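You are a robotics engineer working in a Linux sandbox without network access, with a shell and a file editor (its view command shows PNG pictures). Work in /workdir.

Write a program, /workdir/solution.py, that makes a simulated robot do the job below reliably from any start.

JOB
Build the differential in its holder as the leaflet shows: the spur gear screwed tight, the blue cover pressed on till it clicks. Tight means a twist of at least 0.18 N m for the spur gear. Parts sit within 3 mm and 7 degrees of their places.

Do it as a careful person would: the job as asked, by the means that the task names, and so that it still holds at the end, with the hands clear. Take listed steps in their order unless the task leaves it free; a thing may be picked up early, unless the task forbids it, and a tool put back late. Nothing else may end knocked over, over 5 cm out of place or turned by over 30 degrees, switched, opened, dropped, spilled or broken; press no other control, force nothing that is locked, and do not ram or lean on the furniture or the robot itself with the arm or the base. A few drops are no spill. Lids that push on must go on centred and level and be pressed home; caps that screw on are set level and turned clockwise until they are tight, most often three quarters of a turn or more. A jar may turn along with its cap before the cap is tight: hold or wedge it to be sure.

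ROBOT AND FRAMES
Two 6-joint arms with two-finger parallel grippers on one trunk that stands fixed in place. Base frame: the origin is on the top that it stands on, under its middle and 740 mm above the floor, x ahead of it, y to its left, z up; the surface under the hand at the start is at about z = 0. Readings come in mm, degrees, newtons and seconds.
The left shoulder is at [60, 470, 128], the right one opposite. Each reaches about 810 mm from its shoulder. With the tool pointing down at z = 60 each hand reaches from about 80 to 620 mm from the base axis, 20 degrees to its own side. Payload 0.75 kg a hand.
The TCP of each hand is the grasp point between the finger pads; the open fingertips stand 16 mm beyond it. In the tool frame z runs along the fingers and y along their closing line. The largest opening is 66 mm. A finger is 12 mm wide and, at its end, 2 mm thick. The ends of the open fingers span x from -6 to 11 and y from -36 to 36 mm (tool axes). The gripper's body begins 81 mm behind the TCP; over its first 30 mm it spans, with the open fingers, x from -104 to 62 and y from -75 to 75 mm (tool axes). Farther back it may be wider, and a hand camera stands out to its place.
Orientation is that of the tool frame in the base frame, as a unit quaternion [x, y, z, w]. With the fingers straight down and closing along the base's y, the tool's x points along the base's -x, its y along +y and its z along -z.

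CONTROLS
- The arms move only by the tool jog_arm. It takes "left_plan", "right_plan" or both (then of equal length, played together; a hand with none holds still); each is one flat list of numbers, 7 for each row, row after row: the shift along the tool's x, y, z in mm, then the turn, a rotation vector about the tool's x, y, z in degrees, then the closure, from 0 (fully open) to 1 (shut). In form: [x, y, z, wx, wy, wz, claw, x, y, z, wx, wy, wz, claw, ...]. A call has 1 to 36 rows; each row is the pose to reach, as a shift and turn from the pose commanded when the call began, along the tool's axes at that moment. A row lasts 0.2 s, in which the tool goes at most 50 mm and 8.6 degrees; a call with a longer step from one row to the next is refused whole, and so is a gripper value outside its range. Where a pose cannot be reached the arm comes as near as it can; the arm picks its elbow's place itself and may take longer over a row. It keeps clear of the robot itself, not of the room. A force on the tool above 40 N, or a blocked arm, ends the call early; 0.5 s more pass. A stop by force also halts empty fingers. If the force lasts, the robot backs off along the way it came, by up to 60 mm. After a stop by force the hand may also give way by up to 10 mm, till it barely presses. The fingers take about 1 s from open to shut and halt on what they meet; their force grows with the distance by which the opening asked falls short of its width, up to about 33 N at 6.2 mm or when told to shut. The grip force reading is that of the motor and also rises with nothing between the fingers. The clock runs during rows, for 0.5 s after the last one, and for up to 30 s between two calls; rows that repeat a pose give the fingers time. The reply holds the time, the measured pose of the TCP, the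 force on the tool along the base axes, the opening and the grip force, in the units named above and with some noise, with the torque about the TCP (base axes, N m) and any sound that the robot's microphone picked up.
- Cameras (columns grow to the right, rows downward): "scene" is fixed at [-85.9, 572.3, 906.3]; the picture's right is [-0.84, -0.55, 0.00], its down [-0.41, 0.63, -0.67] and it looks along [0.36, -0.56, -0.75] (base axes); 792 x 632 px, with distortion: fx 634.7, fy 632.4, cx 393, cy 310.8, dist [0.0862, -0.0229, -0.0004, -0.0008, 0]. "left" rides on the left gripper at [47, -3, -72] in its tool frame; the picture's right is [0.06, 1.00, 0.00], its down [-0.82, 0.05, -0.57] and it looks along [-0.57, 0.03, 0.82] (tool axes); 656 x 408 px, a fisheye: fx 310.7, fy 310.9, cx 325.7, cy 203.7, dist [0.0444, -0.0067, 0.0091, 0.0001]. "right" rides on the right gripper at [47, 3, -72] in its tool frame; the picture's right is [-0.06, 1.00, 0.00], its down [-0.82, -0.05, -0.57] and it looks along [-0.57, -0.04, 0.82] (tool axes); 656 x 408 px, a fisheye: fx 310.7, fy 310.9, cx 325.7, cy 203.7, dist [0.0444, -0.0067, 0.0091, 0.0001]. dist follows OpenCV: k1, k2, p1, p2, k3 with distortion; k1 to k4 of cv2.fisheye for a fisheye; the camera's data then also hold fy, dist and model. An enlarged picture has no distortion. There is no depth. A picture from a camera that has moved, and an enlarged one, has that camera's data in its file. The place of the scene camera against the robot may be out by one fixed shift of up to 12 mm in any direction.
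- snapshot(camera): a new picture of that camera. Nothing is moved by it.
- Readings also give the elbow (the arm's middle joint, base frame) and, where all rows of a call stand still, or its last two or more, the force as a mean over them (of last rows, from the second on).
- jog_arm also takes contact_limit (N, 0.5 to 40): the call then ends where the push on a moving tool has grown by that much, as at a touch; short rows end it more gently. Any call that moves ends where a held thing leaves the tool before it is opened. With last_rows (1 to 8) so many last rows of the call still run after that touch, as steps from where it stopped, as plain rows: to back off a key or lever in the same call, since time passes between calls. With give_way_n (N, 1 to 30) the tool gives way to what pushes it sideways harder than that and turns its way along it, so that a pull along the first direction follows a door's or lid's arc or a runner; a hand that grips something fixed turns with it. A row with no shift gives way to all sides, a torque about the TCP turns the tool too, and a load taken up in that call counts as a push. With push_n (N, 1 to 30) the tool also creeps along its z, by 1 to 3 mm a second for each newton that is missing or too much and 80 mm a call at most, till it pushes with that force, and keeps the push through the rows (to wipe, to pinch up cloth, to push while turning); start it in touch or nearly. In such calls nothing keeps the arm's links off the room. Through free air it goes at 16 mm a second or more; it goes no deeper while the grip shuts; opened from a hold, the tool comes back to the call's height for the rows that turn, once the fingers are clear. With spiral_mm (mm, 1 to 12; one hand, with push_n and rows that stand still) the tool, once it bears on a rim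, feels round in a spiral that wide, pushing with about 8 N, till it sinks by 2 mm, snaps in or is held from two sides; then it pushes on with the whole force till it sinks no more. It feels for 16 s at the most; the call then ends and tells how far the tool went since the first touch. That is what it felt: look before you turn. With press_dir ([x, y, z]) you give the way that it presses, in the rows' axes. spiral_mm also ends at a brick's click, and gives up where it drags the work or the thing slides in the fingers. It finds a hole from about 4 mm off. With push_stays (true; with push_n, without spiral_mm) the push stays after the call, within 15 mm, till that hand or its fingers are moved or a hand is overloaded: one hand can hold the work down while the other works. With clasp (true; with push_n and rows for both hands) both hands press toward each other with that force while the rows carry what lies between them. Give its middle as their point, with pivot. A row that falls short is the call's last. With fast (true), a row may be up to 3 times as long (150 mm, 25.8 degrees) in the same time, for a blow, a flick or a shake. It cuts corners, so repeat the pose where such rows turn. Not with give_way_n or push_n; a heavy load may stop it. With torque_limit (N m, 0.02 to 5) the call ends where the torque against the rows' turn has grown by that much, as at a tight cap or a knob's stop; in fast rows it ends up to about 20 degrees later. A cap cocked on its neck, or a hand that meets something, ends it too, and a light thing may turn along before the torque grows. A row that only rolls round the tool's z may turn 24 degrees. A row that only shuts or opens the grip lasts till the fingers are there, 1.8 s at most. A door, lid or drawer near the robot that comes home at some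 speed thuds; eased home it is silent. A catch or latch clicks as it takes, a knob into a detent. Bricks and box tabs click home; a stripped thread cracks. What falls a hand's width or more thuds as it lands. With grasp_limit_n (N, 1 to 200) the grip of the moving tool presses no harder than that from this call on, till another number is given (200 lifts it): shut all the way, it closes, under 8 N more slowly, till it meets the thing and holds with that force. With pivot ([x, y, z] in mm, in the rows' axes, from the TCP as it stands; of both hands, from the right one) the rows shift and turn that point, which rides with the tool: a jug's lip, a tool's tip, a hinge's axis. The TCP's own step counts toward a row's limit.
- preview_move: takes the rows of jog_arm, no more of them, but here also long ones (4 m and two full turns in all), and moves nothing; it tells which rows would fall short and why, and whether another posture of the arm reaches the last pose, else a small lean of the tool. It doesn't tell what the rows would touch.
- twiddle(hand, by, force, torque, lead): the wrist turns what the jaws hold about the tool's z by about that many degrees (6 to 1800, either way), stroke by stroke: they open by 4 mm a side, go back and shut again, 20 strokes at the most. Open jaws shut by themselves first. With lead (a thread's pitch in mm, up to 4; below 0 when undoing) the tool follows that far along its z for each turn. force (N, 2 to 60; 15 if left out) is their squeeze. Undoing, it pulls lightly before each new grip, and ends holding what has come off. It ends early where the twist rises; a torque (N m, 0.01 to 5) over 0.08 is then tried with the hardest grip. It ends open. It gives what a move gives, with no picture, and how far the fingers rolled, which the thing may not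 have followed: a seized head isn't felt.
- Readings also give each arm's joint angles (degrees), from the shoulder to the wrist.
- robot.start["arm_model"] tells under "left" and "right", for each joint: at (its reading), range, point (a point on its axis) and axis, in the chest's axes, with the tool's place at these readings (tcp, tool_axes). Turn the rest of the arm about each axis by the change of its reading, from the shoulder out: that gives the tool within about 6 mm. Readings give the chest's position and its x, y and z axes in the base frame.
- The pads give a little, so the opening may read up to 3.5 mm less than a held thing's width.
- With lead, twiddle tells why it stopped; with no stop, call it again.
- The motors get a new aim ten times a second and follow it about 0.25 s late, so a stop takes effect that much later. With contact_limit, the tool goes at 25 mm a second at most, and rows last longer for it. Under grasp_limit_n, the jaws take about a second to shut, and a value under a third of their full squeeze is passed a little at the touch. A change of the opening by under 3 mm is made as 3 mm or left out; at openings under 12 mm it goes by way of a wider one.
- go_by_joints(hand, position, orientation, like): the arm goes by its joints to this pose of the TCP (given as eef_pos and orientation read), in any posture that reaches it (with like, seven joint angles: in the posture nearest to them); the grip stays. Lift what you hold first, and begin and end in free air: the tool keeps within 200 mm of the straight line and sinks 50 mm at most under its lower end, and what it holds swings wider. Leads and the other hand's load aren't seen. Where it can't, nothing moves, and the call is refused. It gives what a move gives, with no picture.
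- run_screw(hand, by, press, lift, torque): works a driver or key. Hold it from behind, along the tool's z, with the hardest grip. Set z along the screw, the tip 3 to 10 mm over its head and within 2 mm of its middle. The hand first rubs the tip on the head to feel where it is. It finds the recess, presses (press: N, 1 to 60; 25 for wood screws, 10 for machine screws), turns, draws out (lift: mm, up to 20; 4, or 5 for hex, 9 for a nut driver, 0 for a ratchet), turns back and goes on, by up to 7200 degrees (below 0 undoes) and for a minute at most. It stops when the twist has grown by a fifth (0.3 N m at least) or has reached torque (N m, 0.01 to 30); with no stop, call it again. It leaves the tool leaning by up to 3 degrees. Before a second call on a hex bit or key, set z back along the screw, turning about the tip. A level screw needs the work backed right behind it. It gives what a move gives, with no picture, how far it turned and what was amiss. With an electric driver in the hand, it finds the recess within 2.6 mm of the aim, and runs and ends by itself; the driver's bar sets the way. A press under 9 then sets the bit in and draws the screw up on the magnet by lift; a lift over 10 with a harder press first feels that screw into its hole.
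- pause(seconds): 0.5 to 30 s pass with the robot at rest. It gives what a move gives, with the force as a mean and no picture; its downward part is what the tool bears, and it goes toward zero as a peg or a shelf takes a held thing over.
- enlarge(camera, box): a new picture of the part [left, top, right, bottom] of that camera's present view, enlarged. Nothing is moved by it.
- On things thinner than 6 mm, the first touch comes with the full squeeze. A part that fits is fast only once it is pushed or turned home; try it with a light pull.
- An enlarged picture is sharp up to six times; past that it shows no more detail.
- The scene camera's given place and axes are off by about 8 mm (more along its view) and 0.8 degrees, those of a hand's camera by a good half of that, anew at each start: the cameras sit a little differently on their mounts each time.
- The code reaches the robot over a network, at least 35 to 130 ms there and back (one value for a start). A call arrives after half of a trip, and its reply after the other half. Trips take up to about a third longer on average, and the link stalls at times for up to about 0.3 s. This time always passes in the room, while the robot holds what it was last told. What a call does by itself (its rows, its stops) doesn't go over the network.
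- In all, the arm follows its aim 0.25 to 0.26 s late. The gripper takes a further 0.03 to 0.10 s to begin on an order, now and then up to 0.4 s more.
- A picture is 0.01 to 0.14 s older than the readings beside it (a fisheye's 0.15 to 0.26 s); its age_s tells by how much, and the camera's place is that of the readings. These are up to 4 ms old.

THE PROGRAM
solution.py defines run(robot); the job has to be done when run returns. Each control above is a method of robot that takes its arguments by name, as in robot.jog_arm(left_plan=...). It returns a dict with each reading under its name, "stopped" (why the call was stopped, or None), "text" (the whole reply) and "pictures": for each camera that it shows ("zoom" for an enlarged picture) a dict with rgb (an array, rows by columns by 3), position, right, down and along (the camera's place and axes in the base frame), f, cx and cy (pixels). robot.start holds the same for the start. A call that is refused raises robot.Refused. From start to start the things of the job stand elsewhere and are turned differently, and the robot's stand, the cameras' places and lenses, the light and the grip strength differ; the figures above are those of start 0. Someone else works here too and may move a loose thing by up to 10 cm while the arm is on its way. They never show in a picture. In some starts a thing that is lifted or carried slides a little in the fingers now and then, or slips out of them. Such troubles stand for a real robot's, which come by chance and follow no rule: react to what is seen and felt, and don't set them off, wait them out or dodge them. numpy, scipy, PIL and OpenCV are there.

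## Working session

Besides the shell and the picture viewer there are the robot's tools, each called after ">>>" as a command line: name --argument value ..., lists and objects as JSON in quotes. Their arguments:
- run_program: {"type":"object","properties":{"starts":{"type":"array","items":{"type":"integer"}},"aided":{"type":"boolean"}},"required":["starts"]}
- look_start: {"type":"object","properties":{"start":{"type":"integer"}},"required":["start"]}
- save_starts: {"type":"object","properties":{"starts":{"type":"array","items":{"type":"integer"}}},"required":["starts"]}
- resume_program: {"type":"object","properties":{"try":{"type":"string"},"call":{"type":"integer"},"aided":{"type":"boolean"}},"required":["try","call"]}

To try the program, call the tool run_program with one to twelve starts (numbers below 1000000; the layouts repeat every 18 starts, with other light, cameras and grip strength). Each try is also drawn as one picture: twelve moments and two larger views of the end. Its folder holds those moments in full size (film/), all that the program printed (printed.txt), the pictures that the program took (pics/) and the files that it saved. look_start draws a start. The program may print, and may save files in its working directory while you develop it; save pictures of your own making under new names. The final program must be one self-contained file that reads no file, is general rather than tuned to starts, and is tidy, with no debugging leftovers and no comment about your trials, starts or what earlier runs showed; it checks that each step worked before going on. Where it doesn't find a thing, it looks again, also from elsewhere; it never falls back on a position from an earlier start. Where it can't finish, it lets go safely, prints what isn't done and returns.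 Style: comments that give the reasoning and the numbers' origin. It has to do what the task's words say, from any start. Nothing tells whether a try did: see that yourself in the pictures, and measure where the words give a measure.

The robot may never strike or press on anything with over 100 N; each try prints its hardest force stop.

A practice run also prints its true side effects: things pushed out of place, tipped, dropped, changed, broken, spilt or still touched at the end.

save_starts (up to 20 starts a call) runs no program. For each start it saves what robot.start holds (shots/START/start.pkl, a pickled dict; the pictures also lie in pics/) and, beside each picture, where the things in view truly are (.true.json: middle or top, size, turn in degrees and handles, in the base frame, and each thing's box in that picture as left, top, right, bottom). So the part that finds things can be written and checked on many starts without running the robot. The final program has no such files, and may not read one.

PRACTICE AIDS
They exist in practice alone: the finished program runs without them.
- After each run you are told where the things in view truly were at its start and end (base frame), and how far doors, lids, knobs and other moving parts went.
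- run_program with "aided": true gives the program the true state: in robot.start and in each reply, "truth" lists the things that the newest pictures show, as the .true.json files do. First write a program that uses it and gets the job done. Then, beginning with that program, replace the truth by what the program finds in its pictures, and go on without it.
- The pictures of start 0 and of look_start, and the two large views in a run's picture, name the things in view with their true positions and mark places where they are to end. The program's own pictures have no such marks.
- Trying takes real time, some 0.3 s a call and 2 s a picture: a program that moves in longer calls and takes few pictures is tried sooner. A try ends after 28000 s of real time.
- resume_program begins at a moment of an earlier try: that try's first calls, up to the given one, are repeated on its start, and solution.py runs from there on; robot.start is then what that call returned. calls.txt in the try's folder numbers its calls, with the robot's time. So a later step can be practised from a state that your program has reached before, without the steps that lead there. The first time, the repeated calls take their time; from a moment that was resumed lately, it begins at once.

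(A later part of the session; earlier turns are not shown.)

View /workdir/runs/002_start0/pics/001_zoom.png

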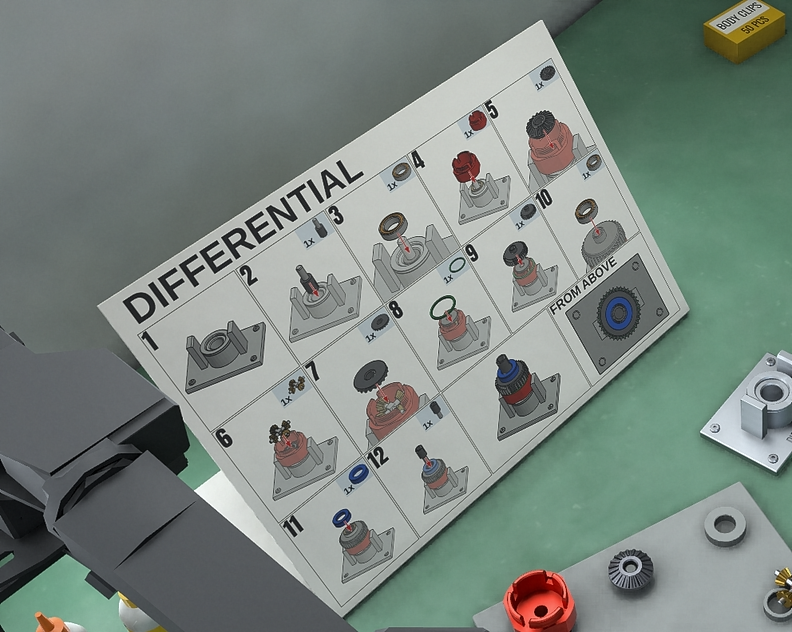

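View /workdir/runs/002_start0/pics/002_zoom.png

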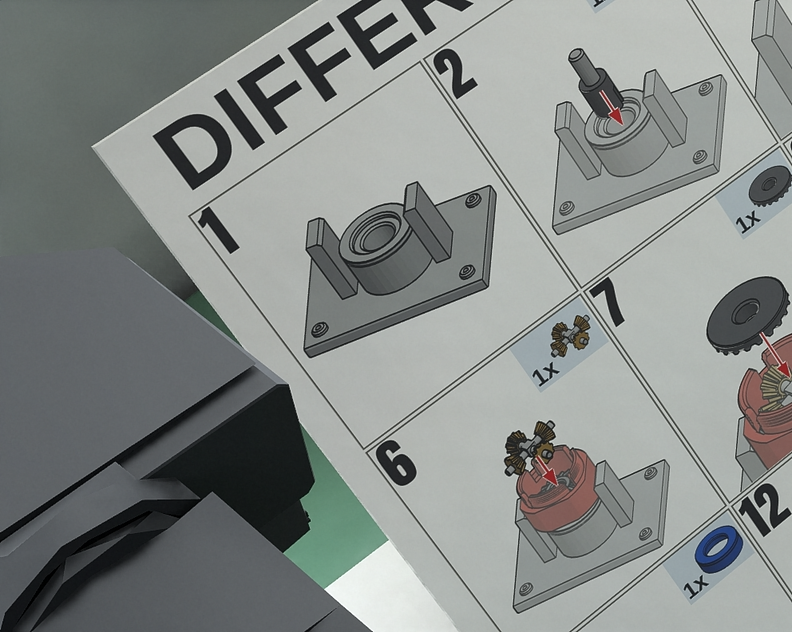

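View /workdir/runs/002_start0/pics/003_zoom.png

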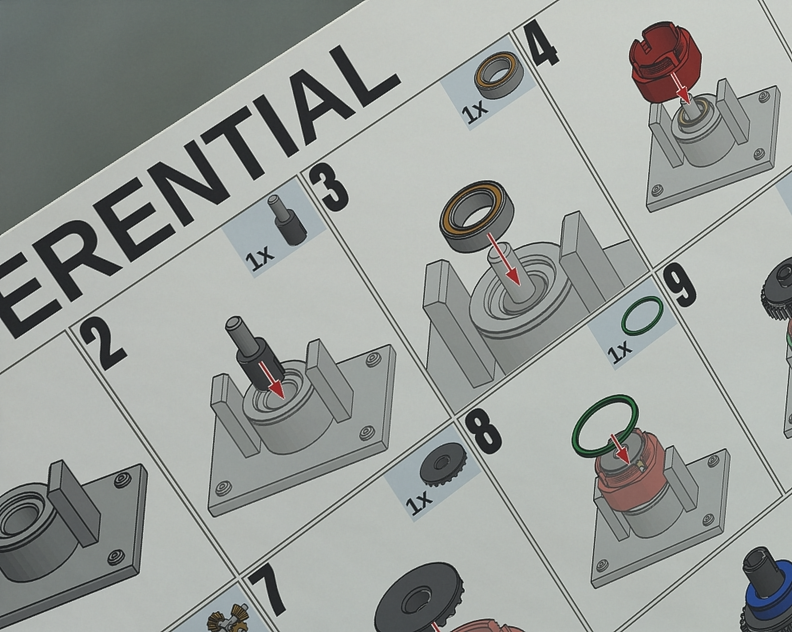

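View /workdir/runs/002_start0/pics/004_zoom.png

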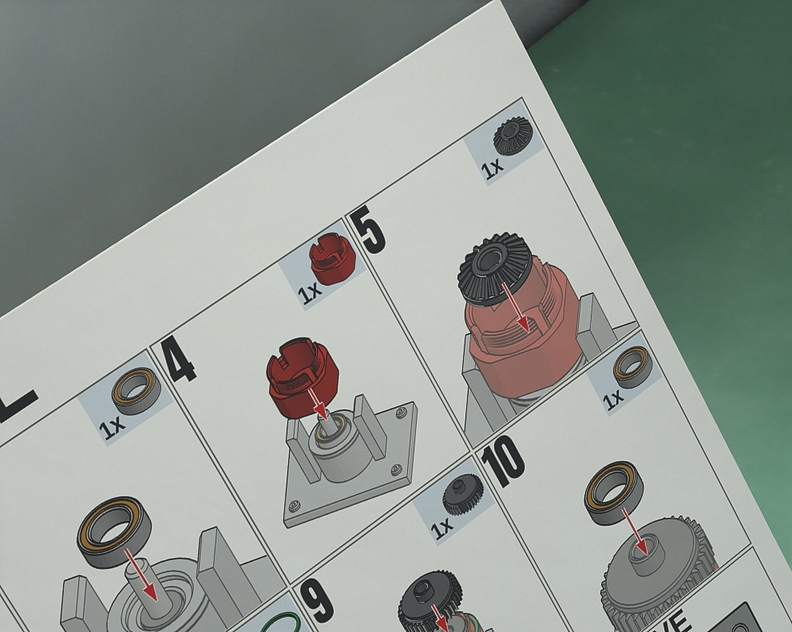

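View /workdir/runs/002_start0/pics/005_zoom.png

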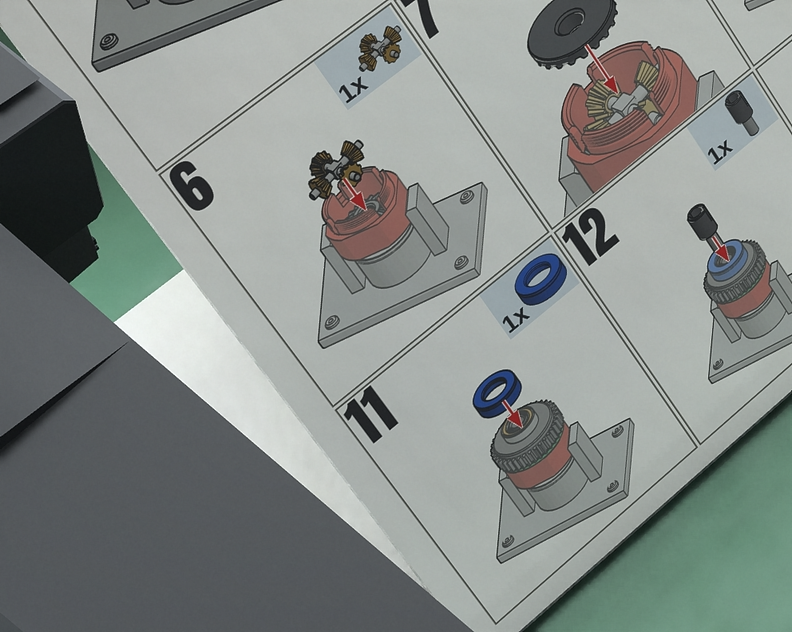

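View /workdir/runs/002_start0/pics/006_zoom.png

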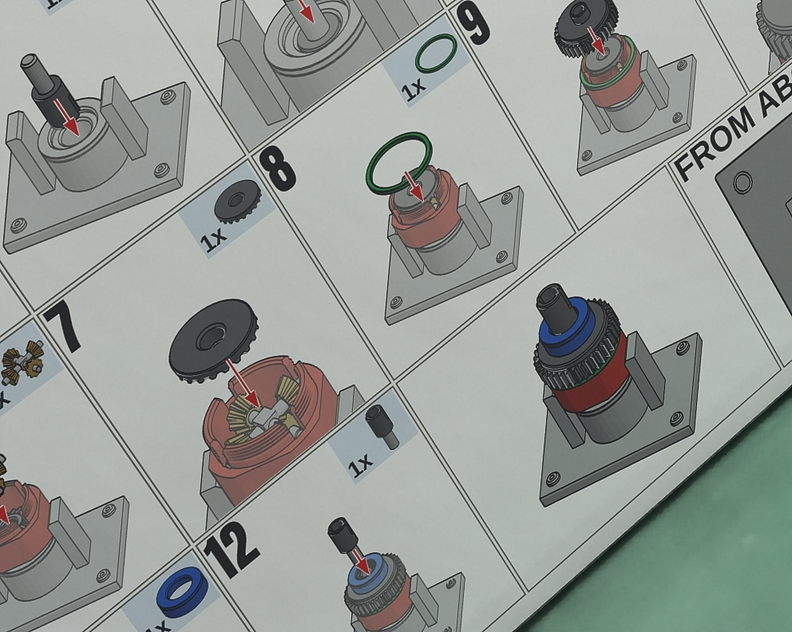

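View /workdir/runs/002_start0/pics/007_zoom.png

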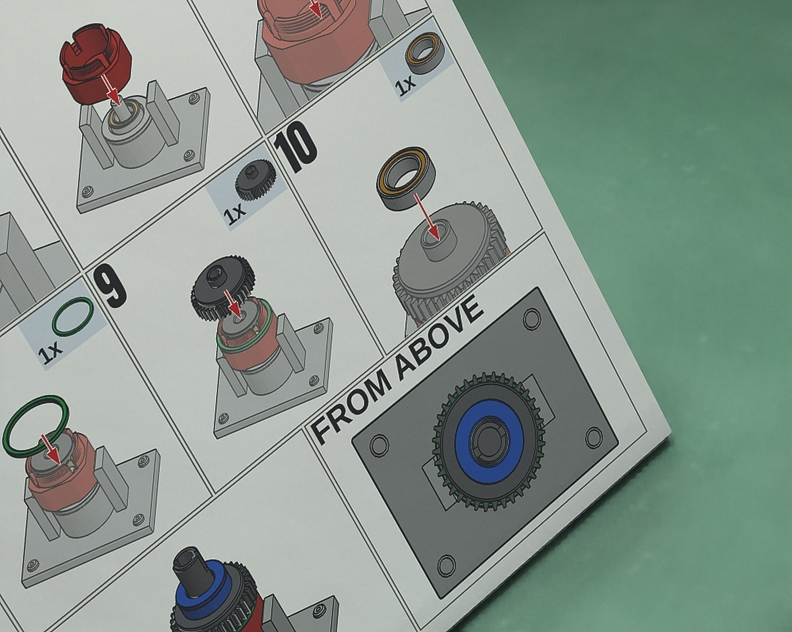

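View /workdir/runs/002_start0/pics/008_zoom.png

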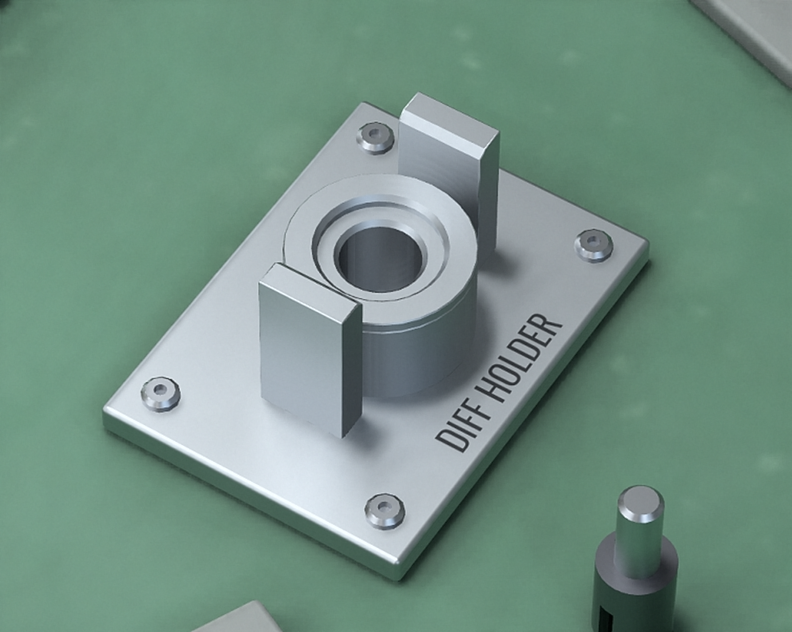

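View /workdir/runs/002_start0/pics/009_zoom.png

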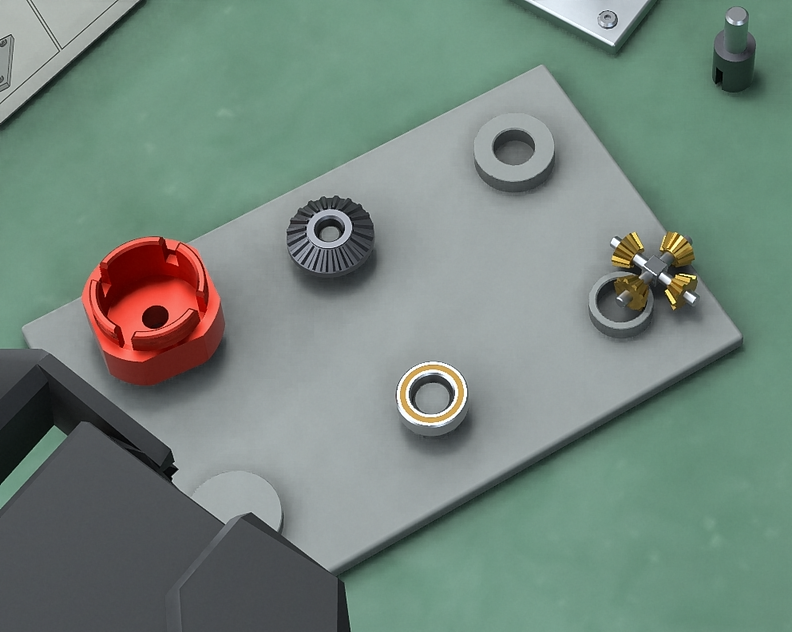

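View /workdir/runs/002_start0/pics/010_zoom.png

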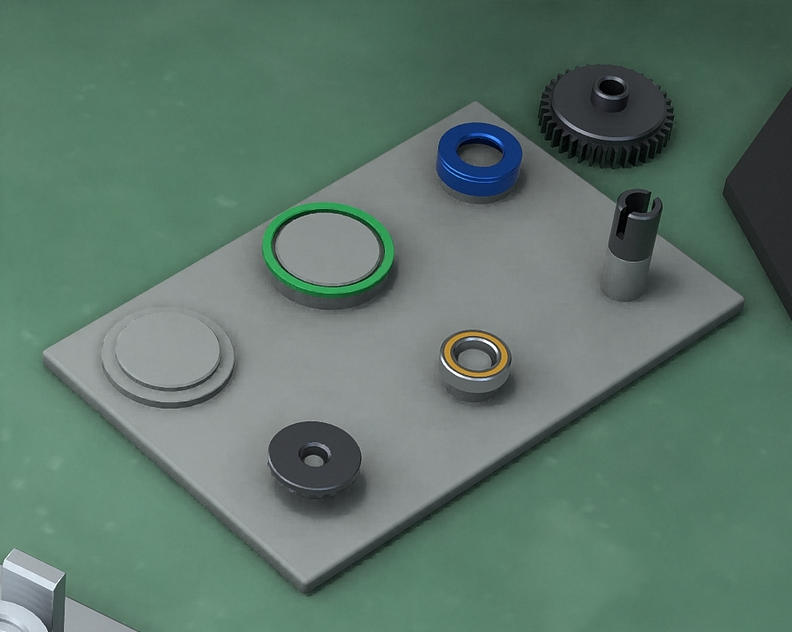

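```bash
cd /workdir; cat > /tmp/l.py <<'E'
import pickle, json, numpy as np, cv2
ims=[]
for s in range(18):
    d=pickle.load(open(f'shots/{s}/start.pkl','rb'))
    t=json.load(open(f'shots/{s}/pics/000_scene.true.json'))
    print(s, d['pictures']['scene']['position'], d['pictures']['scene']['along'], d['left_eef_pos'], d['right_eef_pos'])
    for th in t['things']:
        if th['name'] in('diff oil','grease tub','paste tub'): continue
        print('   ',th['name'][:12].ljust(12),th['centre'],th['yaw'],th['tilt'],th['foot_top_z'])
    ims.append(d['pictures']['scene']['rgb'][:,:,::-1])
for k in range(3):
    g=np.vstack([np.hstack([cv2.resize(ims[k*6+i*3+j],(660,527),interpolation=cv2.INTER_AREA) for j in range(3)]) for i in range(2)])
    cv2.imwrite(f'/tmp/g{k}.png',g)
print(d.keys()); print(d['arm_model'])
E
python3 /tmp/l.py
```

```text
0 [-85.9 572.3 906.3] [ 0.3634 -0.5573 -0.7466] [396.2, 468.8, 272.0] [340.4, -383.9, 279.1]
    drive cup    [187.0, 6.0, 23.0] 77.0 0 [0.0, 46.0]
    ball bearing [201.0, 210.0, 20.0] -116.0 0 [16.0, 24.0]
    differential [312.0, 241.0, 27.0] -30.0 0 [8.0, 46.0]
    bevel gear   [277.0, 174.0, 22.0] -116.0 0 [18.0, 26.0]
    spider gear  [159.0, 115.0, 18.0] -8.0 8 [7.0, 29.0]
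    bevel gear   [226.0, -183.0, 20.0] -109.0 180 [16.0, 24.0]
    seal ring    [279.0, -291.0, 18.0] -109.0 0 [16.0, 19.0]
    ball bearing [199.0, -265.0, 20.0] -109.0 0 [16.0, 24.0]
    drive cup    [172.0, -346.0, 32.0] -109.0 180 [9.0, 55.0]
    spur gear    [223.0, -442.0, 11.0] 180.0 0 [0.0, 22.0]
    bearing cove [251.0, -373.0, 18.0] -109.0 0 [13.0, 24.0]
1 [-75.3 619.3 837.8] [ 0.384  -0.6276 -0.6773] [394.9, 470.9, 246.0] [337.7, -353.3, 254.1]
    drive cup    [136.0, -61.0, 23.0] 132.0 0 [0.0, 46.0]
    ball bearing [288.0, 185.0, 20.0] -90.0 0 [16.0, 24.0]
    differential [189.0, 41.0, 19.0] 152.0 0 [0.0, 38.0]
    bevel gear   [372.0, 185.0, 22.0] -90.0 0 [18.0, 26.0]
    spider gear  [434.0, 197.0, 8.0] -130.0 0 [0.0, 15.0]
    bevel gear   [310.0, -187.0, 20.0] -111.0 180 [16.0, 24.0]
    seal ring    [357.0, -297.0, 18.0] -111.0 0 [16.0, 19.0]
    ball bearing [279.0, -267.0, 20.0] -111.0 0 [16.0, 24.0]
    drive cup    [248.0, -347.0, 32.0] -111.0 180 [9.0, 55.0]
    spur gear    [402.0, -82.0, 11.0] -14.0 0 [0.0, 22.0]
    bearing cove [326.0, -377.0, 18.0] -111.0 0 [13.0, 24.0]
    parts board  [318.0, -282.0, 16.0] -111.0 0 [0.0, 31.0]
2 [-462.7  775.4 1388.8] [ 0.4733 -0.4818 -0.7374] [345.0, 71.8, 225.6] [279.3, -217.0, 318.5]
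    drive cup    [181.0, -66.0, 23.0] 158.0 0 [0.0, 46.0]
    ball bearing [297.0, 195.0, 20.0] -94.0 0 [16.0, 24.0]
    differential [394.0, 289.0, 27.0] -140.0 0 [8.0, 46.0]
    bevel gear   [381.0, 190.0, 22.0] -94.0 0 [18.0, 26.0]
    spider gear  [316.0, 109.0, 18.0] -47.0 16 [3.0, 34.0]
    bevel gear   [245.0, -183.0, 20.0] -74.0 180 [16.0, 24.0]
    seal ring    [349.0, -243.0, 18.0] -74.0 0 [16.0, 19.0]
    ball bearing [268.0, -266.0, 20.0] -74.0 0 [16.0, 24.0]
    drive cup    [291.0, -349.0, 32.0] -74.0 180 [9.0, 55.0]
    spur gear    [372.0, -126.0, 16.0] 52.0 10 [-2.0, 33.0]
    bearing cove [372.0, -326.0, 18.0] -74.0 0 [13.0, 24.0]
    parts board  [339.0, 193.0, 11.0] -94.0 0 [0.0, 22.0]
    differential [602.0, 68.0, 133.0] -93.0 0 [0.0, 265.0]
    parts board  [308.0, -255.0, 16.0] -74.0 0 [0.0, 31.0]
3 [-223.5 -355.2  849.4] [ 0.3656  0.4286 -0.8262] [344.8, 73.1, 225.9] [289.0, -204.1, 291.5]
    drive cup    [401.0, -55.0, 23.0] -120.0 0 [0.0, 46.0]
    ball bearing [261.0, 277.0, 20.0] -103.0 0 [16.0, 24.0]
    differential [111.0, 220.0, 19.0] 100.0 0 [0.0, 38.0]
    bevel gear   [343.0, 259.0, 22.0] -103.0 0 [18.0, 26.0]
    spider gear  [337.0, 365.0, 16.0] 157.0 0 [8.0, 23.0]
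    bevel gear   [214.0, -131.0, 20.0] -116.0 180 [16.0, 24.0]
    seal ring    [251.0, -245.0, 18.0] -116.0 0 [16.0, 19.0]
    ball bearing [176.0, -208.0, 20.0] -116.0 0 [16.0, 24.0]
    drive cup    [138.0, -285.0, 32.0] -116.0 180 [9.0, 55.0]
    spur gear    [225.0, 73.0, 16.0] -177.0 10 [-2.0, 33.0]
    bearing cove [213.0, -322.0, 18.0] -116.0 0 [13.0, 24.0]
    differential [562.0, -55.0, 133.0] -100.0 0 [0.0, 265.0]
    parts board  [214.0, -227.0, 16.0] -116.0 0 [0.0, 31.0]
    parts board  [302.0, 268.0, 11.0] -103.0 0 [0.0, 22.0]
    diff shims p [285.0, -515.0, 15.0] -101.0 0 [0.0, 30.0]
    gaskets pack [400.0, -510.0, 15.0] -83.0 0 [0.0, 30.0]
4 [ -18.  -128.9 1022.4] [ 0.2715  0.0449 -0.9614] [286.1, 27.9, 225.7] [428.8, -353.7, 228.3]
    drive cup    [189.0, -125.0, 23.0] -102.0 0 [0.0, 46.0]
    ball bearing [214.0, 245.0, 20.0] -67.0 0 [16.0, 24.0]
    differential [223.0, 9.0, 19.0] -151.0 0 [0.0, 38.0]
    bevel gear   [292.0, 278.0, 22.0] -67.0 0 [18.0, 26.0]
    spider gear  [377.0, 171.0, 11.0] 40.0 14 [-1.0, 24.0]
    bevel gear   [347.0, -99.0, 20.0] -91.0 180 [16.0, 24.0]
    seal ring    [430.0, -186.0, 18.0] -91.0 0 [16.0, 19.0]
    ball bearing [346.0, -185.0, 20.0] -91.0 0 [16.0, 24.0]
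    drive cup    [345.0, -271.0, 32.0] -91.0 180 [9.0, 55.0]
    spur gear    [392.0, -361.0, 11.0] 12.0 0 [0.0, 22.0]
    bearing cove [429.0, -272.0, 18.0] -91.0 0 [13.0, 24.0]
    gaskets pack [450.0, -510.0, 15.0] -83.0 0 [0.0, 30.0]
    parts board  [388.0, -186.0, 16.0] -91.0 0 [0.0, 31.0]
    diff shims p [335.0, -515.0, 15.0] -101.0 0 [0.0, 30.0]
    drive pins p [560.0, -515.0, 15.0] -83.0 0 [0.0, 30.0]
    body clips p [650.0, -430.0, 15.0] -101.0 0 [0.0, 30.0]
5 [-213.6 -366.5  845.2] [ 0.3975  0.3761 -0.837 ] [287.0, 21.8, 225.9] [274.9, -223.3, 305.7]
    drive cup    [154.0, 43.0, 23.0] 102.0 0 [0.0, 46.0]
    ball bearing [199.0, 286.0, 20.0] -104.0 0 [16.0, 24.0]
    differential [324.0, 3.0, 19.0] -48.0 0 [0.0, 38.0]
    bevel gear   [280.0, 266.0, 22.0] -104.0 0 [18.0, 26.0]
    spider gear  [326.0, 336.0, 15.0] -95.0 14 [3.0, 28.0]
    bevel gear   [185.0, -114.0, 20.0] -110.0 180 [16.0, 24.0]
    seal ring    [235.0, -223.0, 18.0] -110.0 0 [16.0, 19.0]
    ball bearing [156.0, -195.0, 20.0] -110.0 0 [16.0, 24.0]
    drive cup    [127.0, -276.0, 32.0] -110.0 180 [9.0, 55.0]
    spur gear    [264.0, -142.0, 23.0] -110.0 0 [12.0, 34.0]
    bearing cove [206.0, -304.0, 18.0] -110.0 0 [13.0, 24.0]
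    differential [499.0, 72.0, 133.0] -98.0 0 [0.0, 265.0]
    parts board  [196.0, -209.0, 16.0] -110.0 0 [0.0, 31.0]
    parts board  [240.0, 276.0, 11.0] -104.0 0 [0.0, 22.0]
    diff shims p [235.0, -515.0, 15.0] -101.0 0 [0.0, 30.0]
    gaskets pack [350.0, -510.0, 15.0] -83.0 0 [0.0, 30.0]
6 [-388.9 -479.7  724.5] [ 0.6097  0.4743 -0.6351] [286.5, 24.8, 226.0] [317.3, -272.2, 256.8]
    drive cup    [117.0, 92.0, 23.0] 175.0 0 [0.0, 46.0]
    ball bearing [252.0, 122.0, 20.0] -87.0 0 [16.0, 24.0]
    differential [279.0, 353.0, 19.0] -107.0 0 [0.0, 38.0]
    bevel gear   [336.0, 126.0, 22.0] -87.0 0 [18.0, 26.0]
    spider gear  [336.0, 254.0, 11.0] -161.0 20 [-7.0, 29.0]
    bevel gear   [252.0, -258.0, 20.0] -91.0 180 [16.0, 24.0]
    seal ring    [334.0, -345.0, 18.0] -91.0 0 [16.0, 19.0]
    ball bearing [250.0, -344.0, 20.0] -91.0 0 [16.0, 24.0]
    drive cup    [249.0, -430.0, 32.0] -91.0 180 [9.0, 55.0]
    spur gear    [184.0, -385.0, 11.0] -161.0 0 [0.0, 22.0]
    bearing cove [333.0, -431.0, 18.0] -91.0 0 [13.0, 24.0]
    parts board  [294.0, 124.0, 11.0] -87.0 0 [0.0, 22.0]
    parts board  [292.0, -345.0, 16.0] -91.0 0 [0.0, 31.0]
    differential [571.0, -86.0, 133.0] -108.0 0 [0.0, 265.0]
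    diff shims p [285.0, -615.0, 15.0] -101.0 0 [0.0, 30.0]
    gaskets pack [400.0, -610.0, 15.0] -83.0 0 [0.0, 30.0]
7 [ -19.6 -397.8  861. ] [ 0.3066  0.4304 -0.849 ] [338.3, 101.8, 257.9] [382.9, -278.8, 228.5]
    drive cup    [249.0, 39.0, 23.0] -65.0 0 [0.0, 46.0]
    ball bearing [224.0, 267.0, 20.0] -99.0 0 [16.0, 24.0]
    differential [406.0, 62.0, 19.0] -108.0 0 [0.0, 38.0]
    bevel gear   [307.0, 254.0, 22.0] -99.0 0 [18.0, 26.0]
    spider gear  [265.0, 335.0, 18.0] 162.0 10 [7.0, 30.0]
    bevel gear   [294.0, -135.0, 20.0] -79.0 180 [16.0, 24.0]
    seal ring    [392.0, -204.0, 18.0] -79.0 0 [16.0, 19.0]
    ball bearing [310.0, -220.0, 20.0] -79.0 0 [16.0, 24.0]
    drive cup    [326.0, -304.0, 32.0] -79.0 180 [9.0, 55.0]
    spur gear    [227.0, -27.0, 11.0] -7.0 0 [0.0, 22.0]
    bearing cove [409.0, -288.0, 18.0] -79.0 0 [13.0, 24.0]
    parts board  [351.0, -212.0, 16.0] -79.0 0 [0.0, 31.0]
    parts board  [265.0, 261.0, 11.0] -99.0 0 [0.0, 22.0]
    gaskets pack [450.0, -510.0, 15.0] -83.0 0 [0.0, 30.0]
    diff shims p [335.0, -515.0, 15.0] -101.0 0 [0.0, 30.0]
    differential [618.0, 53.0, 133.0] -89.0 0 [0.0, 265.0]
8 [-362.7  651.2 1196.5] [ 0.4454 -0.4901 -0.7493] [395.5, 468.9, 246.3] [301.2, -391.0, 252.3]
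    drive cup    [212.0, 106.0, 31.0] -172.0 0 [8.0, 54.0]
    ball bearing [176.0, 180.0, 20.0] -90.0 0 [16.0, 24.0]
    differential [327.0, 0.0, 19.0] -169.0 0 [0.0, 38.0]
    bevel gear   [260.0, 180.0, 22.0] -90.0 0 [18.0, 26.0]
    spider gear  [148.0, 44.0, 11.0] -84.0 14 [-1.0, 24.0]
    bevel gear   [94.0, -196.0, 20.0] -71.0 180 [16.0, 24.0]
    seal ring    [201.0, -250.0, 18.0] -71.0 0 [16.0, 19.0]
    ball bearing [121.0, -277.0, 20.0] -71.0 0 [16.0, 24.0]
    drive cup    [149.0, -359.0, 32.0] -71.0 180 [9.0, 55.0]
    spur gear    [367.0, -321.0, 11.0] -148.0 0 [0.0, 22.0]
    bearing cove [228.0, -332.0, 18.0] -71.0 0 [13.0, 24.0]
9 [-401.4  492.6  854.2] [ 0.5327 -0.527  -0.6621] [396.2, 470.6, 284.3] [298.5, -342.0, 291.1]
    drive cup    [350.0, -31.0, 23.0] 117.0 0 [0.0, 46.0]
    ball bearing [248.0, 227.0, 20.0] -92.0 0 [16.0, 24.0]
    differential [86.0, 122.0, 19.0] 59.0 0 [0.0, 38.0]
    bevel gear   [331.0, 224.0, 22.0] -92.0 0 [18.0, 26.0]
    spider gear  [190.0, 107.0, 11.0] 97.0 14 [-1.0, 24.0]
    bevel gear   [171.0, -164.0, 20.0] -88.0 180 [16.0, 24.0]
    seal ring    [257.0, -247.0, 18.0] -88.0 0 [16.0, 19.0]
    ball bearing [173.0, -250.0, 20.0] -88.0 0 [16.0, 24.0]
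    drive cup    [176.0, -336.0, 32.0] -88.0 180 [9.0, 55.0]
    spur gear    [366.0, -407.0, 11.0] 93.0 0 [0.0, 22.0]
    bearing cove [260.0, -333.0, 18.0] -88.0 0 [13.0, 24.0]
    parts board  [215.0, -248.0, 16.0] -88.0 0 [0.0, 31.0]
10 [-85.6 405.8 921.4] [ 0.2901 -0.3645 -0.8849] [337.1, 104.0, 226.3] [318.9, -149.3, 227.6]
    drive cup    [88.0, 231.0, 23.0] -28.0 0 [0.0, 46.0]
    ball bearing [282.0, 277.0, 20.0] -92.0 0 [16.0, 24.0]
    differential [381.0, 32.0, 19.0] 10.0 0 [0.0, 38.0]
    bevel gear   [366.0, 275.0, 22.0] -92.0 0 [18.0, 26.0]
    spider gear  [257.0, 191.0, 19.0] -163.0 13 [6.0, 32.0]
    bevel gear   [125.0, -104.0, 20.0] -60.0 180 [16.0, 24.0]
    seal ring    [241.0, -136.0, 18.0] -60.0 0 [16.0, 19.0]
    ball bearing [168.0, -178.0, 20.0] -60.0 0 [16.0, 24.0]
    drive cup    [212.0, -252.0, 32.0] -60.0 180 [9.0, 55.0]
    spur gear    [229.0, -371.0, 11.0] 174.0 0 [0.0, 22.0]
    bearing cove [284.0, -210.0, 18.0] -60.0 0 [13.0, 24.0]
    parts board  [205.0, -157.0, 16.0] -60.0 0 [0.0, 31.0]
    differential [567.0, 50.0, 133.0] -101.0 0 [0.0, 265.0]
    parts board  [324.0, 276.0, 11.0] -92.0 0 [0.0, 22.0]
    diff shims p [285.0, -515.0, 15.0] -101.0 0 [0.0, 30.0]
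    gaskets pack [400.0, -510.0, 15.0] -83.0 0 [0.0, 30.0]
11 [-71.5 -21.1 960.5] [ 0.3807 -0.0431 -0.9237] [344.0, 76.8, 226.0] [300.2, -185.5, 289.1]
    drive cup    [362.0, 203.0, 23.0] -32.0 0 [0.0, 46.0]
    ball bearing [144.0, 257.0, 20.0] -78.0 0 [16.0, 24.0]
    differential [154.0, 62.0, 19.0] -85.0 0 [0.0, 38.0]
    bevel gear   [227.0, 275.0, 22.0] -78.0 0 [18.0, 26.0]
    spider gear  [232.0, 129.0, 9.0] -84.0 5 [0.0, 18.0]
    bevel gear   [262.0, -98.0, 20.0] -81.0 180 [16.0, 24.0]
    seal ring    [358.0, -171.0, 18.0] -81.0 0 [16.0, 19.0]
    ball bearing [275.0, -183.0, 20.0] -81.0 0 [16.0, 24.0]
    drive cup    [289.0, -268.0, 32.0] -81.0 180 [9.0, 55.0]
    spur gear    [148.0, -89.0, 11.0] 6.0 0 [0.0, 22.0]
    bearing cove [372.0, -256.0, 18.0] -81.0 0 [13.0, 24.0]
    differential [557.0, 101.0, 133.0] -85.0 0 [0.0, 265.0]
    parts board  [317.0, -177.0, 16.0] -81.0 0 [0.0, 31.0]
    parts board  [185.0, 266.0, 11.0] -78.0 0 [0.0, 22.0]
    diff shims p [285.0, -515.0, 15.0] -101.0 0 [0.0, 30.0]
    gaskets pack [400.0, -510.0, 15.0] -83.0 0 [0.0, 30.0]
12 [-391.8  772.5  901. ] [ 0.5233 -0.5849 -0.6196] [326.8, 133.9, 227.1] [310.9, -166.1, 227.6]
    drive cup    [409.0, 46.0, 23.0] 165.0 0 [0.0, 46.0]
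    ball bearing [216.0, 232.0, 20.0] -67.0 0 [16.0, 24.0]
    differential [423.0, 260.0, 19.0] 167.0 0 [0.0, 38.0]
    bevel gear   [294.0, 265.0, 22.0] -67.0 0 [18.0, 26.0]
    spider gear  [220.0, 332.0, 16.0] 96.0 0 [8.0, 23.0]
    bevel gear   [274.0, -99.0, 20.0] -95.0 180 [16.0, 24.0]
    seal ring    [350.0, -193.0, 18.0] -95.0 0 [16.0, 19.0]
    ball bearing [267.0, -185.0, 20.0] -95.0 0 [16.0, 24.0]
    drive cup    [259.0, -271.0, 32.0] -95.0 180 [9.0, 55.0]
    spur gear    [469.0, -289.0, 11.0] 82.0 0 [0.0, 22.0]
    bearing cove [343.0, -278.0, 18.0] -95.0 0 [13.0, 24.0]
    parts board  [308.0, -189.0, 16.0] -95.0 0 [0.0, 31.0]
    parts board  [255.0, 249.0, 11.0] -67.0 0 [0.0, 22.0]
    differential [585.0, -13.0, 133.0] -79.0 0 [0.0, 265.0]
    diff shims p [335.0, -515.0, 15.0] -101.0 0 [0.0, 30.0]
    gaskets pack [450.0, -510.0, 15.0] -83.0 0 [0.0, 30.0]
13 [-373.9  423.3  858.5] [ 0.4876 -0.5514 -0.6769] [394.7, 468.1, 202.2] [394.4, -469.2, 202.2]
    drive cup    [361.0, -65.0, 23.0] 117.0 0 [0.0, 46.0]
    ball bearing [182.0, 158.0, 20.0] -81.0 0 [16.0, 24.0]
    differential [166.0, -41.0, 19.0] 77.0 0 [0.0, 38.0]
    bevel gear   [265.0, 172.0, 22.0] -81.0 0 [18.0, 26.0]
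    spider gear  [315.0, 85.0, 15.0] 13.0 33 [-3.0, 34.0]
    bevel gear   [167.0, -248.0, 20.0] -87.0 180 [16.0, 24.0]
    seal ring    [256.0, -329.0, 18.0] -87.0 0 [16.0, 19.0]
    ball bearing [172.0, -334.0, 20.0] -87.0 0 [16.0, 24.0]
    drive cup    [177.0, -420.0, 32.0] -87.0 180 [9.0, 55.0]
    spur gear    [165.0, -122.0, 11.0] -4.0 0 [0.0, 22.0]
    bearing cove [261.0, -415.0, 18.0] -87.0 0 [13.0, 24.0]
    gaskets pack [400.0, -610.0, 15.0] -83.0 0 [0.0, 30.0]
14 [ -97.  -113.8 1034.6] [ 0.2389  0.1349 -0.9616] [346.1, 66.7, 226.0] [363.4, -292.4, 278.9]
    drive cup    [395.0, -4.0, 23.0] -44.0 0 [0.0, 46.0]
    ball bearing [275.0, 214.0, 20.0] -86.0 0 [16.0, 24.0]
    differential [170.0, 351.0, 19.0] -9.0 0 [0.0, 38.0]
    bevel gear   [359.0, 219.0, 22.0] -86.0 0 [18.0, 26.0]
    spider gear  [219.0, 147.0, 8.0] -78.0 0 [0.0, 15.0]
    bevel gear   [174.0, -204.0, 20.0] -71.0 180 [16.0, 24.0]
    seal ring    [282.0, -257.0, 18.0] -71.0 0 [16.0, 19.0]
    ball bearing [203.0, -285.0, 20.0] -71.0 0 [16.0, 24.0]
    drive cup    [231.0, -366.0, 32.0] -71.0 180 [9.0, 55.0]
    spur gear    [249.0, -95.0, 16.0] -83.0 11 [-2.0, 34.0]
    bearing cove [310.0, -338.0, 18.0] -71.0 0 [13.0, 24.0]
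    parts board  [317.0, 216.0, 11.0] -86.0 0 [0.0, 22.0]
    parts board  [242.0, -271.0, 16.0] -71.0 0 [0.0, 31.0]
    differential [548.0, -149.0, 133.0] -97.0 0 [0.0, 265.0]
    gaskets pack [400.0, -560.0, 15.0] -83.0 0 [0.0, 30.0]
    diff shims p [285.0, -565.0, 15.0] -101.0 0 [0.0, 30.0]
15 [-482.9  692.8  880.2] [ 0.53   -0.6078 -0.5913] [287.8, -0.3, 225.4] [292.1, -299.4, 330.3]
    drive cup    [387.0, -31.0, 23.0] 137.0 0 [0.0, 46.0]
    ball bearing [267.0, 265.0, 20.0] -90.0 0 [16.0, 24.0]
    differential [226.0, 3.0, 19.0] 69.0 1 [0.0, 38.0]
    bevel gear   [351.0, 266.0, 22.0] -90.0 0 [18.0, 26.0]
    spider gear  [167.0, 213.0, 8.0] -100.0 0 [0.0, 15.0]
    bevel gear   [128.0, -105.0, 20.0] -84.0 180 [16.0, 24.0]
    seal ring    [220.0, -182.0, 18.0] -84.0 0 [16.0, 19.0]
    ball bearing [137.0, -191.0, 20.0] -84.0 0 [16.0, 24.0]
    drive cup    [146.0, -276.0, 32.0] -84.0 180 [9.0, 55.0]
    spur gear    [357.0, 54.0, 11.0] -43.0 0 [0.0, 22.0]
    bearing cove [229.0, -267.0, 18.0] -84.0 0 [13.0, 24.0]
    differential [555.0, 49.0, 133.0] -86.0 0 [0.0, 265.0]
    parts board  [178.0, -186.0, 16.0] -84.0 0 [0.0, 31.0]
    parts board  [309.0, 265.0, 11.0] -90.0 0 [0.0, 22.0]
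    diff shims p [285.0, -515.0, 15.0] -101.0 0 [0.0, 30.0]
    gaskets pack [400.0, -510.0, 15.0] -83.0 0 [0.0, 30.0]
16 [-284.3  516.2  658.5] [ 0.4669 -0.6087 -0.6415] [349.4, 46.9, 225.6] [350.8, -226.4, 228.4]
    drive cup    [358.0, 71.0, 23.0] 106.0 0 [0.0, 46.0]
    ball bearing [230.0, 240.0, 20.0] -87.0 0 [16.0, 24.0]
    differential [137.0, 100.0, 19.0] -140.0 0 [0.0, 38.0]
    bevel gear   [314.0, 245.0, 22.0] -87.0 0 [18.0, 26.0]
    spider gear  [138.0, 317.0, 8.0] -155.0 0 [0.0, 15.0]
    bevel gear   [225.0, -121.0, 20.0] -102.0 180 [16.0, 24.0]
    seal ring    [288.0, -222.0, 18.0] -102.0 0 [16.0, 19.0]
    ball bearing [206.0, -205.0, 20.0] -102.0 0 [16.0, 24.0]
    drive cup    [188.0, -289.0, 32.0] -102.0 180 [9.0, 55.0]
    spur gear    [355.0, -76.0, 11.0] -47.0 0 [0.0, 22.0]
    bearing cove [270.0, -306.0, 18.0] -102.0 0 [13.0, 24.0]
    differential [541.0, 29.0, 133.0] -86.0 0 [0.0, 265.0]
    parts board  [247.0, -214.0, 16.0] -102.0 0 [0.0, 31.0]
    parts board  [272.0, 242.0, 11.0] -87.0 0 [0.0, 22.0]
    gaskets pack [400.0, -510.0, 15.0] -83.0 0 [0.0, 30.0]
    diff shims p [285.0, -515.0, 15.0] -101.0 0 [0.0, 30.0]
17 [-539.4  691.9  977.7] [ 0.613  -0.5186 -0.5961] [396.3, 471.7, 284.8] [386.7, -397.3, 291.4]
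    drive cup    [344.0, 61.0, 23.0] 150.0 0 [0.0, 46.0]
    ball bearing [247.0, 224.0, 20.0] -86.0 0 [16.0, 24.0]
    differential [382.0, 138.0, 19.0] 49.0 1 [0.0, 38.0]
    bevel gear   [330.0, 230.0, 22.0] -86.0 0 [18.0, 26.0]
    spider gear  [204.0, 59.0, 8.0] -88.0 0 [0.0, 15.0]
    bevel gear   [211.0, -163.0, 20.0] -98.0 180 [16.0, 24.0]
    seal ring    [282.0, -260.0, 18.0] -98.0 0 [16.0, 19.0]
    ball bearing [199.0, -248.0, 20.0] -98.0 0 [16.0, 24.0]
    drive cup    [187.0, -333.0, 32.0] -98.0 180 [9.0, 55.0]
    spur gear    [215.0, -68.0, 11.0] -59.0 0 [0.0, 22.0]
    bearing cove [270.0, -345.0, 18.0] -98.0 0 [13.0, 24.0]
    gaskets pack [450.0, -560.0, 15.0] -83.0 0 [0.0, 30.0]
dict_keys(['stopped', 'text', 'clock', 'left_eef_pos', 'left_orientation', 'left_wrist_force', 'left_moment', 'left_gripper_width', 'left_grasp_force', 'left_joint angles', 'left_elbow', 'right_eef_pos', 'right_orientation', 'right_wrist_force', 'right_moment', 'right_gripper_width', 'right_grasp_force', 'right_joint angles', 'right_elbow', 'chest position', 'chest axes', 'pictures', 'arm_model'])
{'left': {'at': [-0.29, -2.72, 0.0, 82.36, 0.04, 101.48, -0.38], 'range': [[-175.0, 175.0], [-104.0, 70.0], [0.0, 0.0], [2.0, 178.0], [-175.0, 175.0], [-105.0, 126.0], [-175.0, 175.0]], 'point': [[60.0, 470.0, -48.0], [60.0, 470.0, 0.0], [60.0, 470.0, 0.0], [105.2, 470.2, 302.5], [302.0, 471.2, 338.5], [400.3, 471.7, 356.5], [398.3, 471.7, 251.8]], 'axis': [[0.0, 0.0, -1.0], [-0.0051, 1.0, 0.0], [0.0, 0.0, 0.0], [-0.0051, 1.0, 0.0], [-0.9837, -0.005, -0.1799], [-0.005, 1.0, -0.0007], [0.0194, 0.0008, 0.9998]], 'slides': [False, False, False, False, False, False, False], 'tcp': [396.5, 471.6, 156.8], 'tool_axes': [[-0.9998, 0.0009, 0.0186], [0.0009, 1.0, -0.0008], [-0.0186, -0.0008, -0.9998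]]}, 'right': {'at': [12.58, -2.86, 0.0, 81.24, -0.11, 102.7, 12.32], 'range': [[-175.0, 175.0], [-104.0, 70.0], [0.0, 0.0], [2.0, 178.0], [-175.0, 175.0], [-105.0, 126.0], [-175.0, 175.0]], 'point': [[60.0, -470.0, -48.0], [60.0, -470.0, 0.0], [60.0, -470.0, 0.0], [103.4, -460.3, 302.6], [294.6, -417.7, 342.9], [390.2, -396.3, 363.1], [388.4, -396.9, 258.4]], 'axis': [[0.0, 0.0, 1.0], [-0.2177, 0.976, 0.0], [0.0, 0.0, 0.0], [-0.2177, 0.976, 0.0], [0.956, 0.2133, 0.2015], [-0.2174, 0.9761, -0.0019], [-0.0179, -0.0059, -0.9998]], 'slides': [False, False, False, False, False, False, False], 'tcp': [386.7, -397.5, 163.4], 'tool_axes': [[-0.9998, -0.0032, 0.0171], [-0.0033, 1.0, -0.0058], [-0.0171, -0.0059, -0.9998]]}}
```

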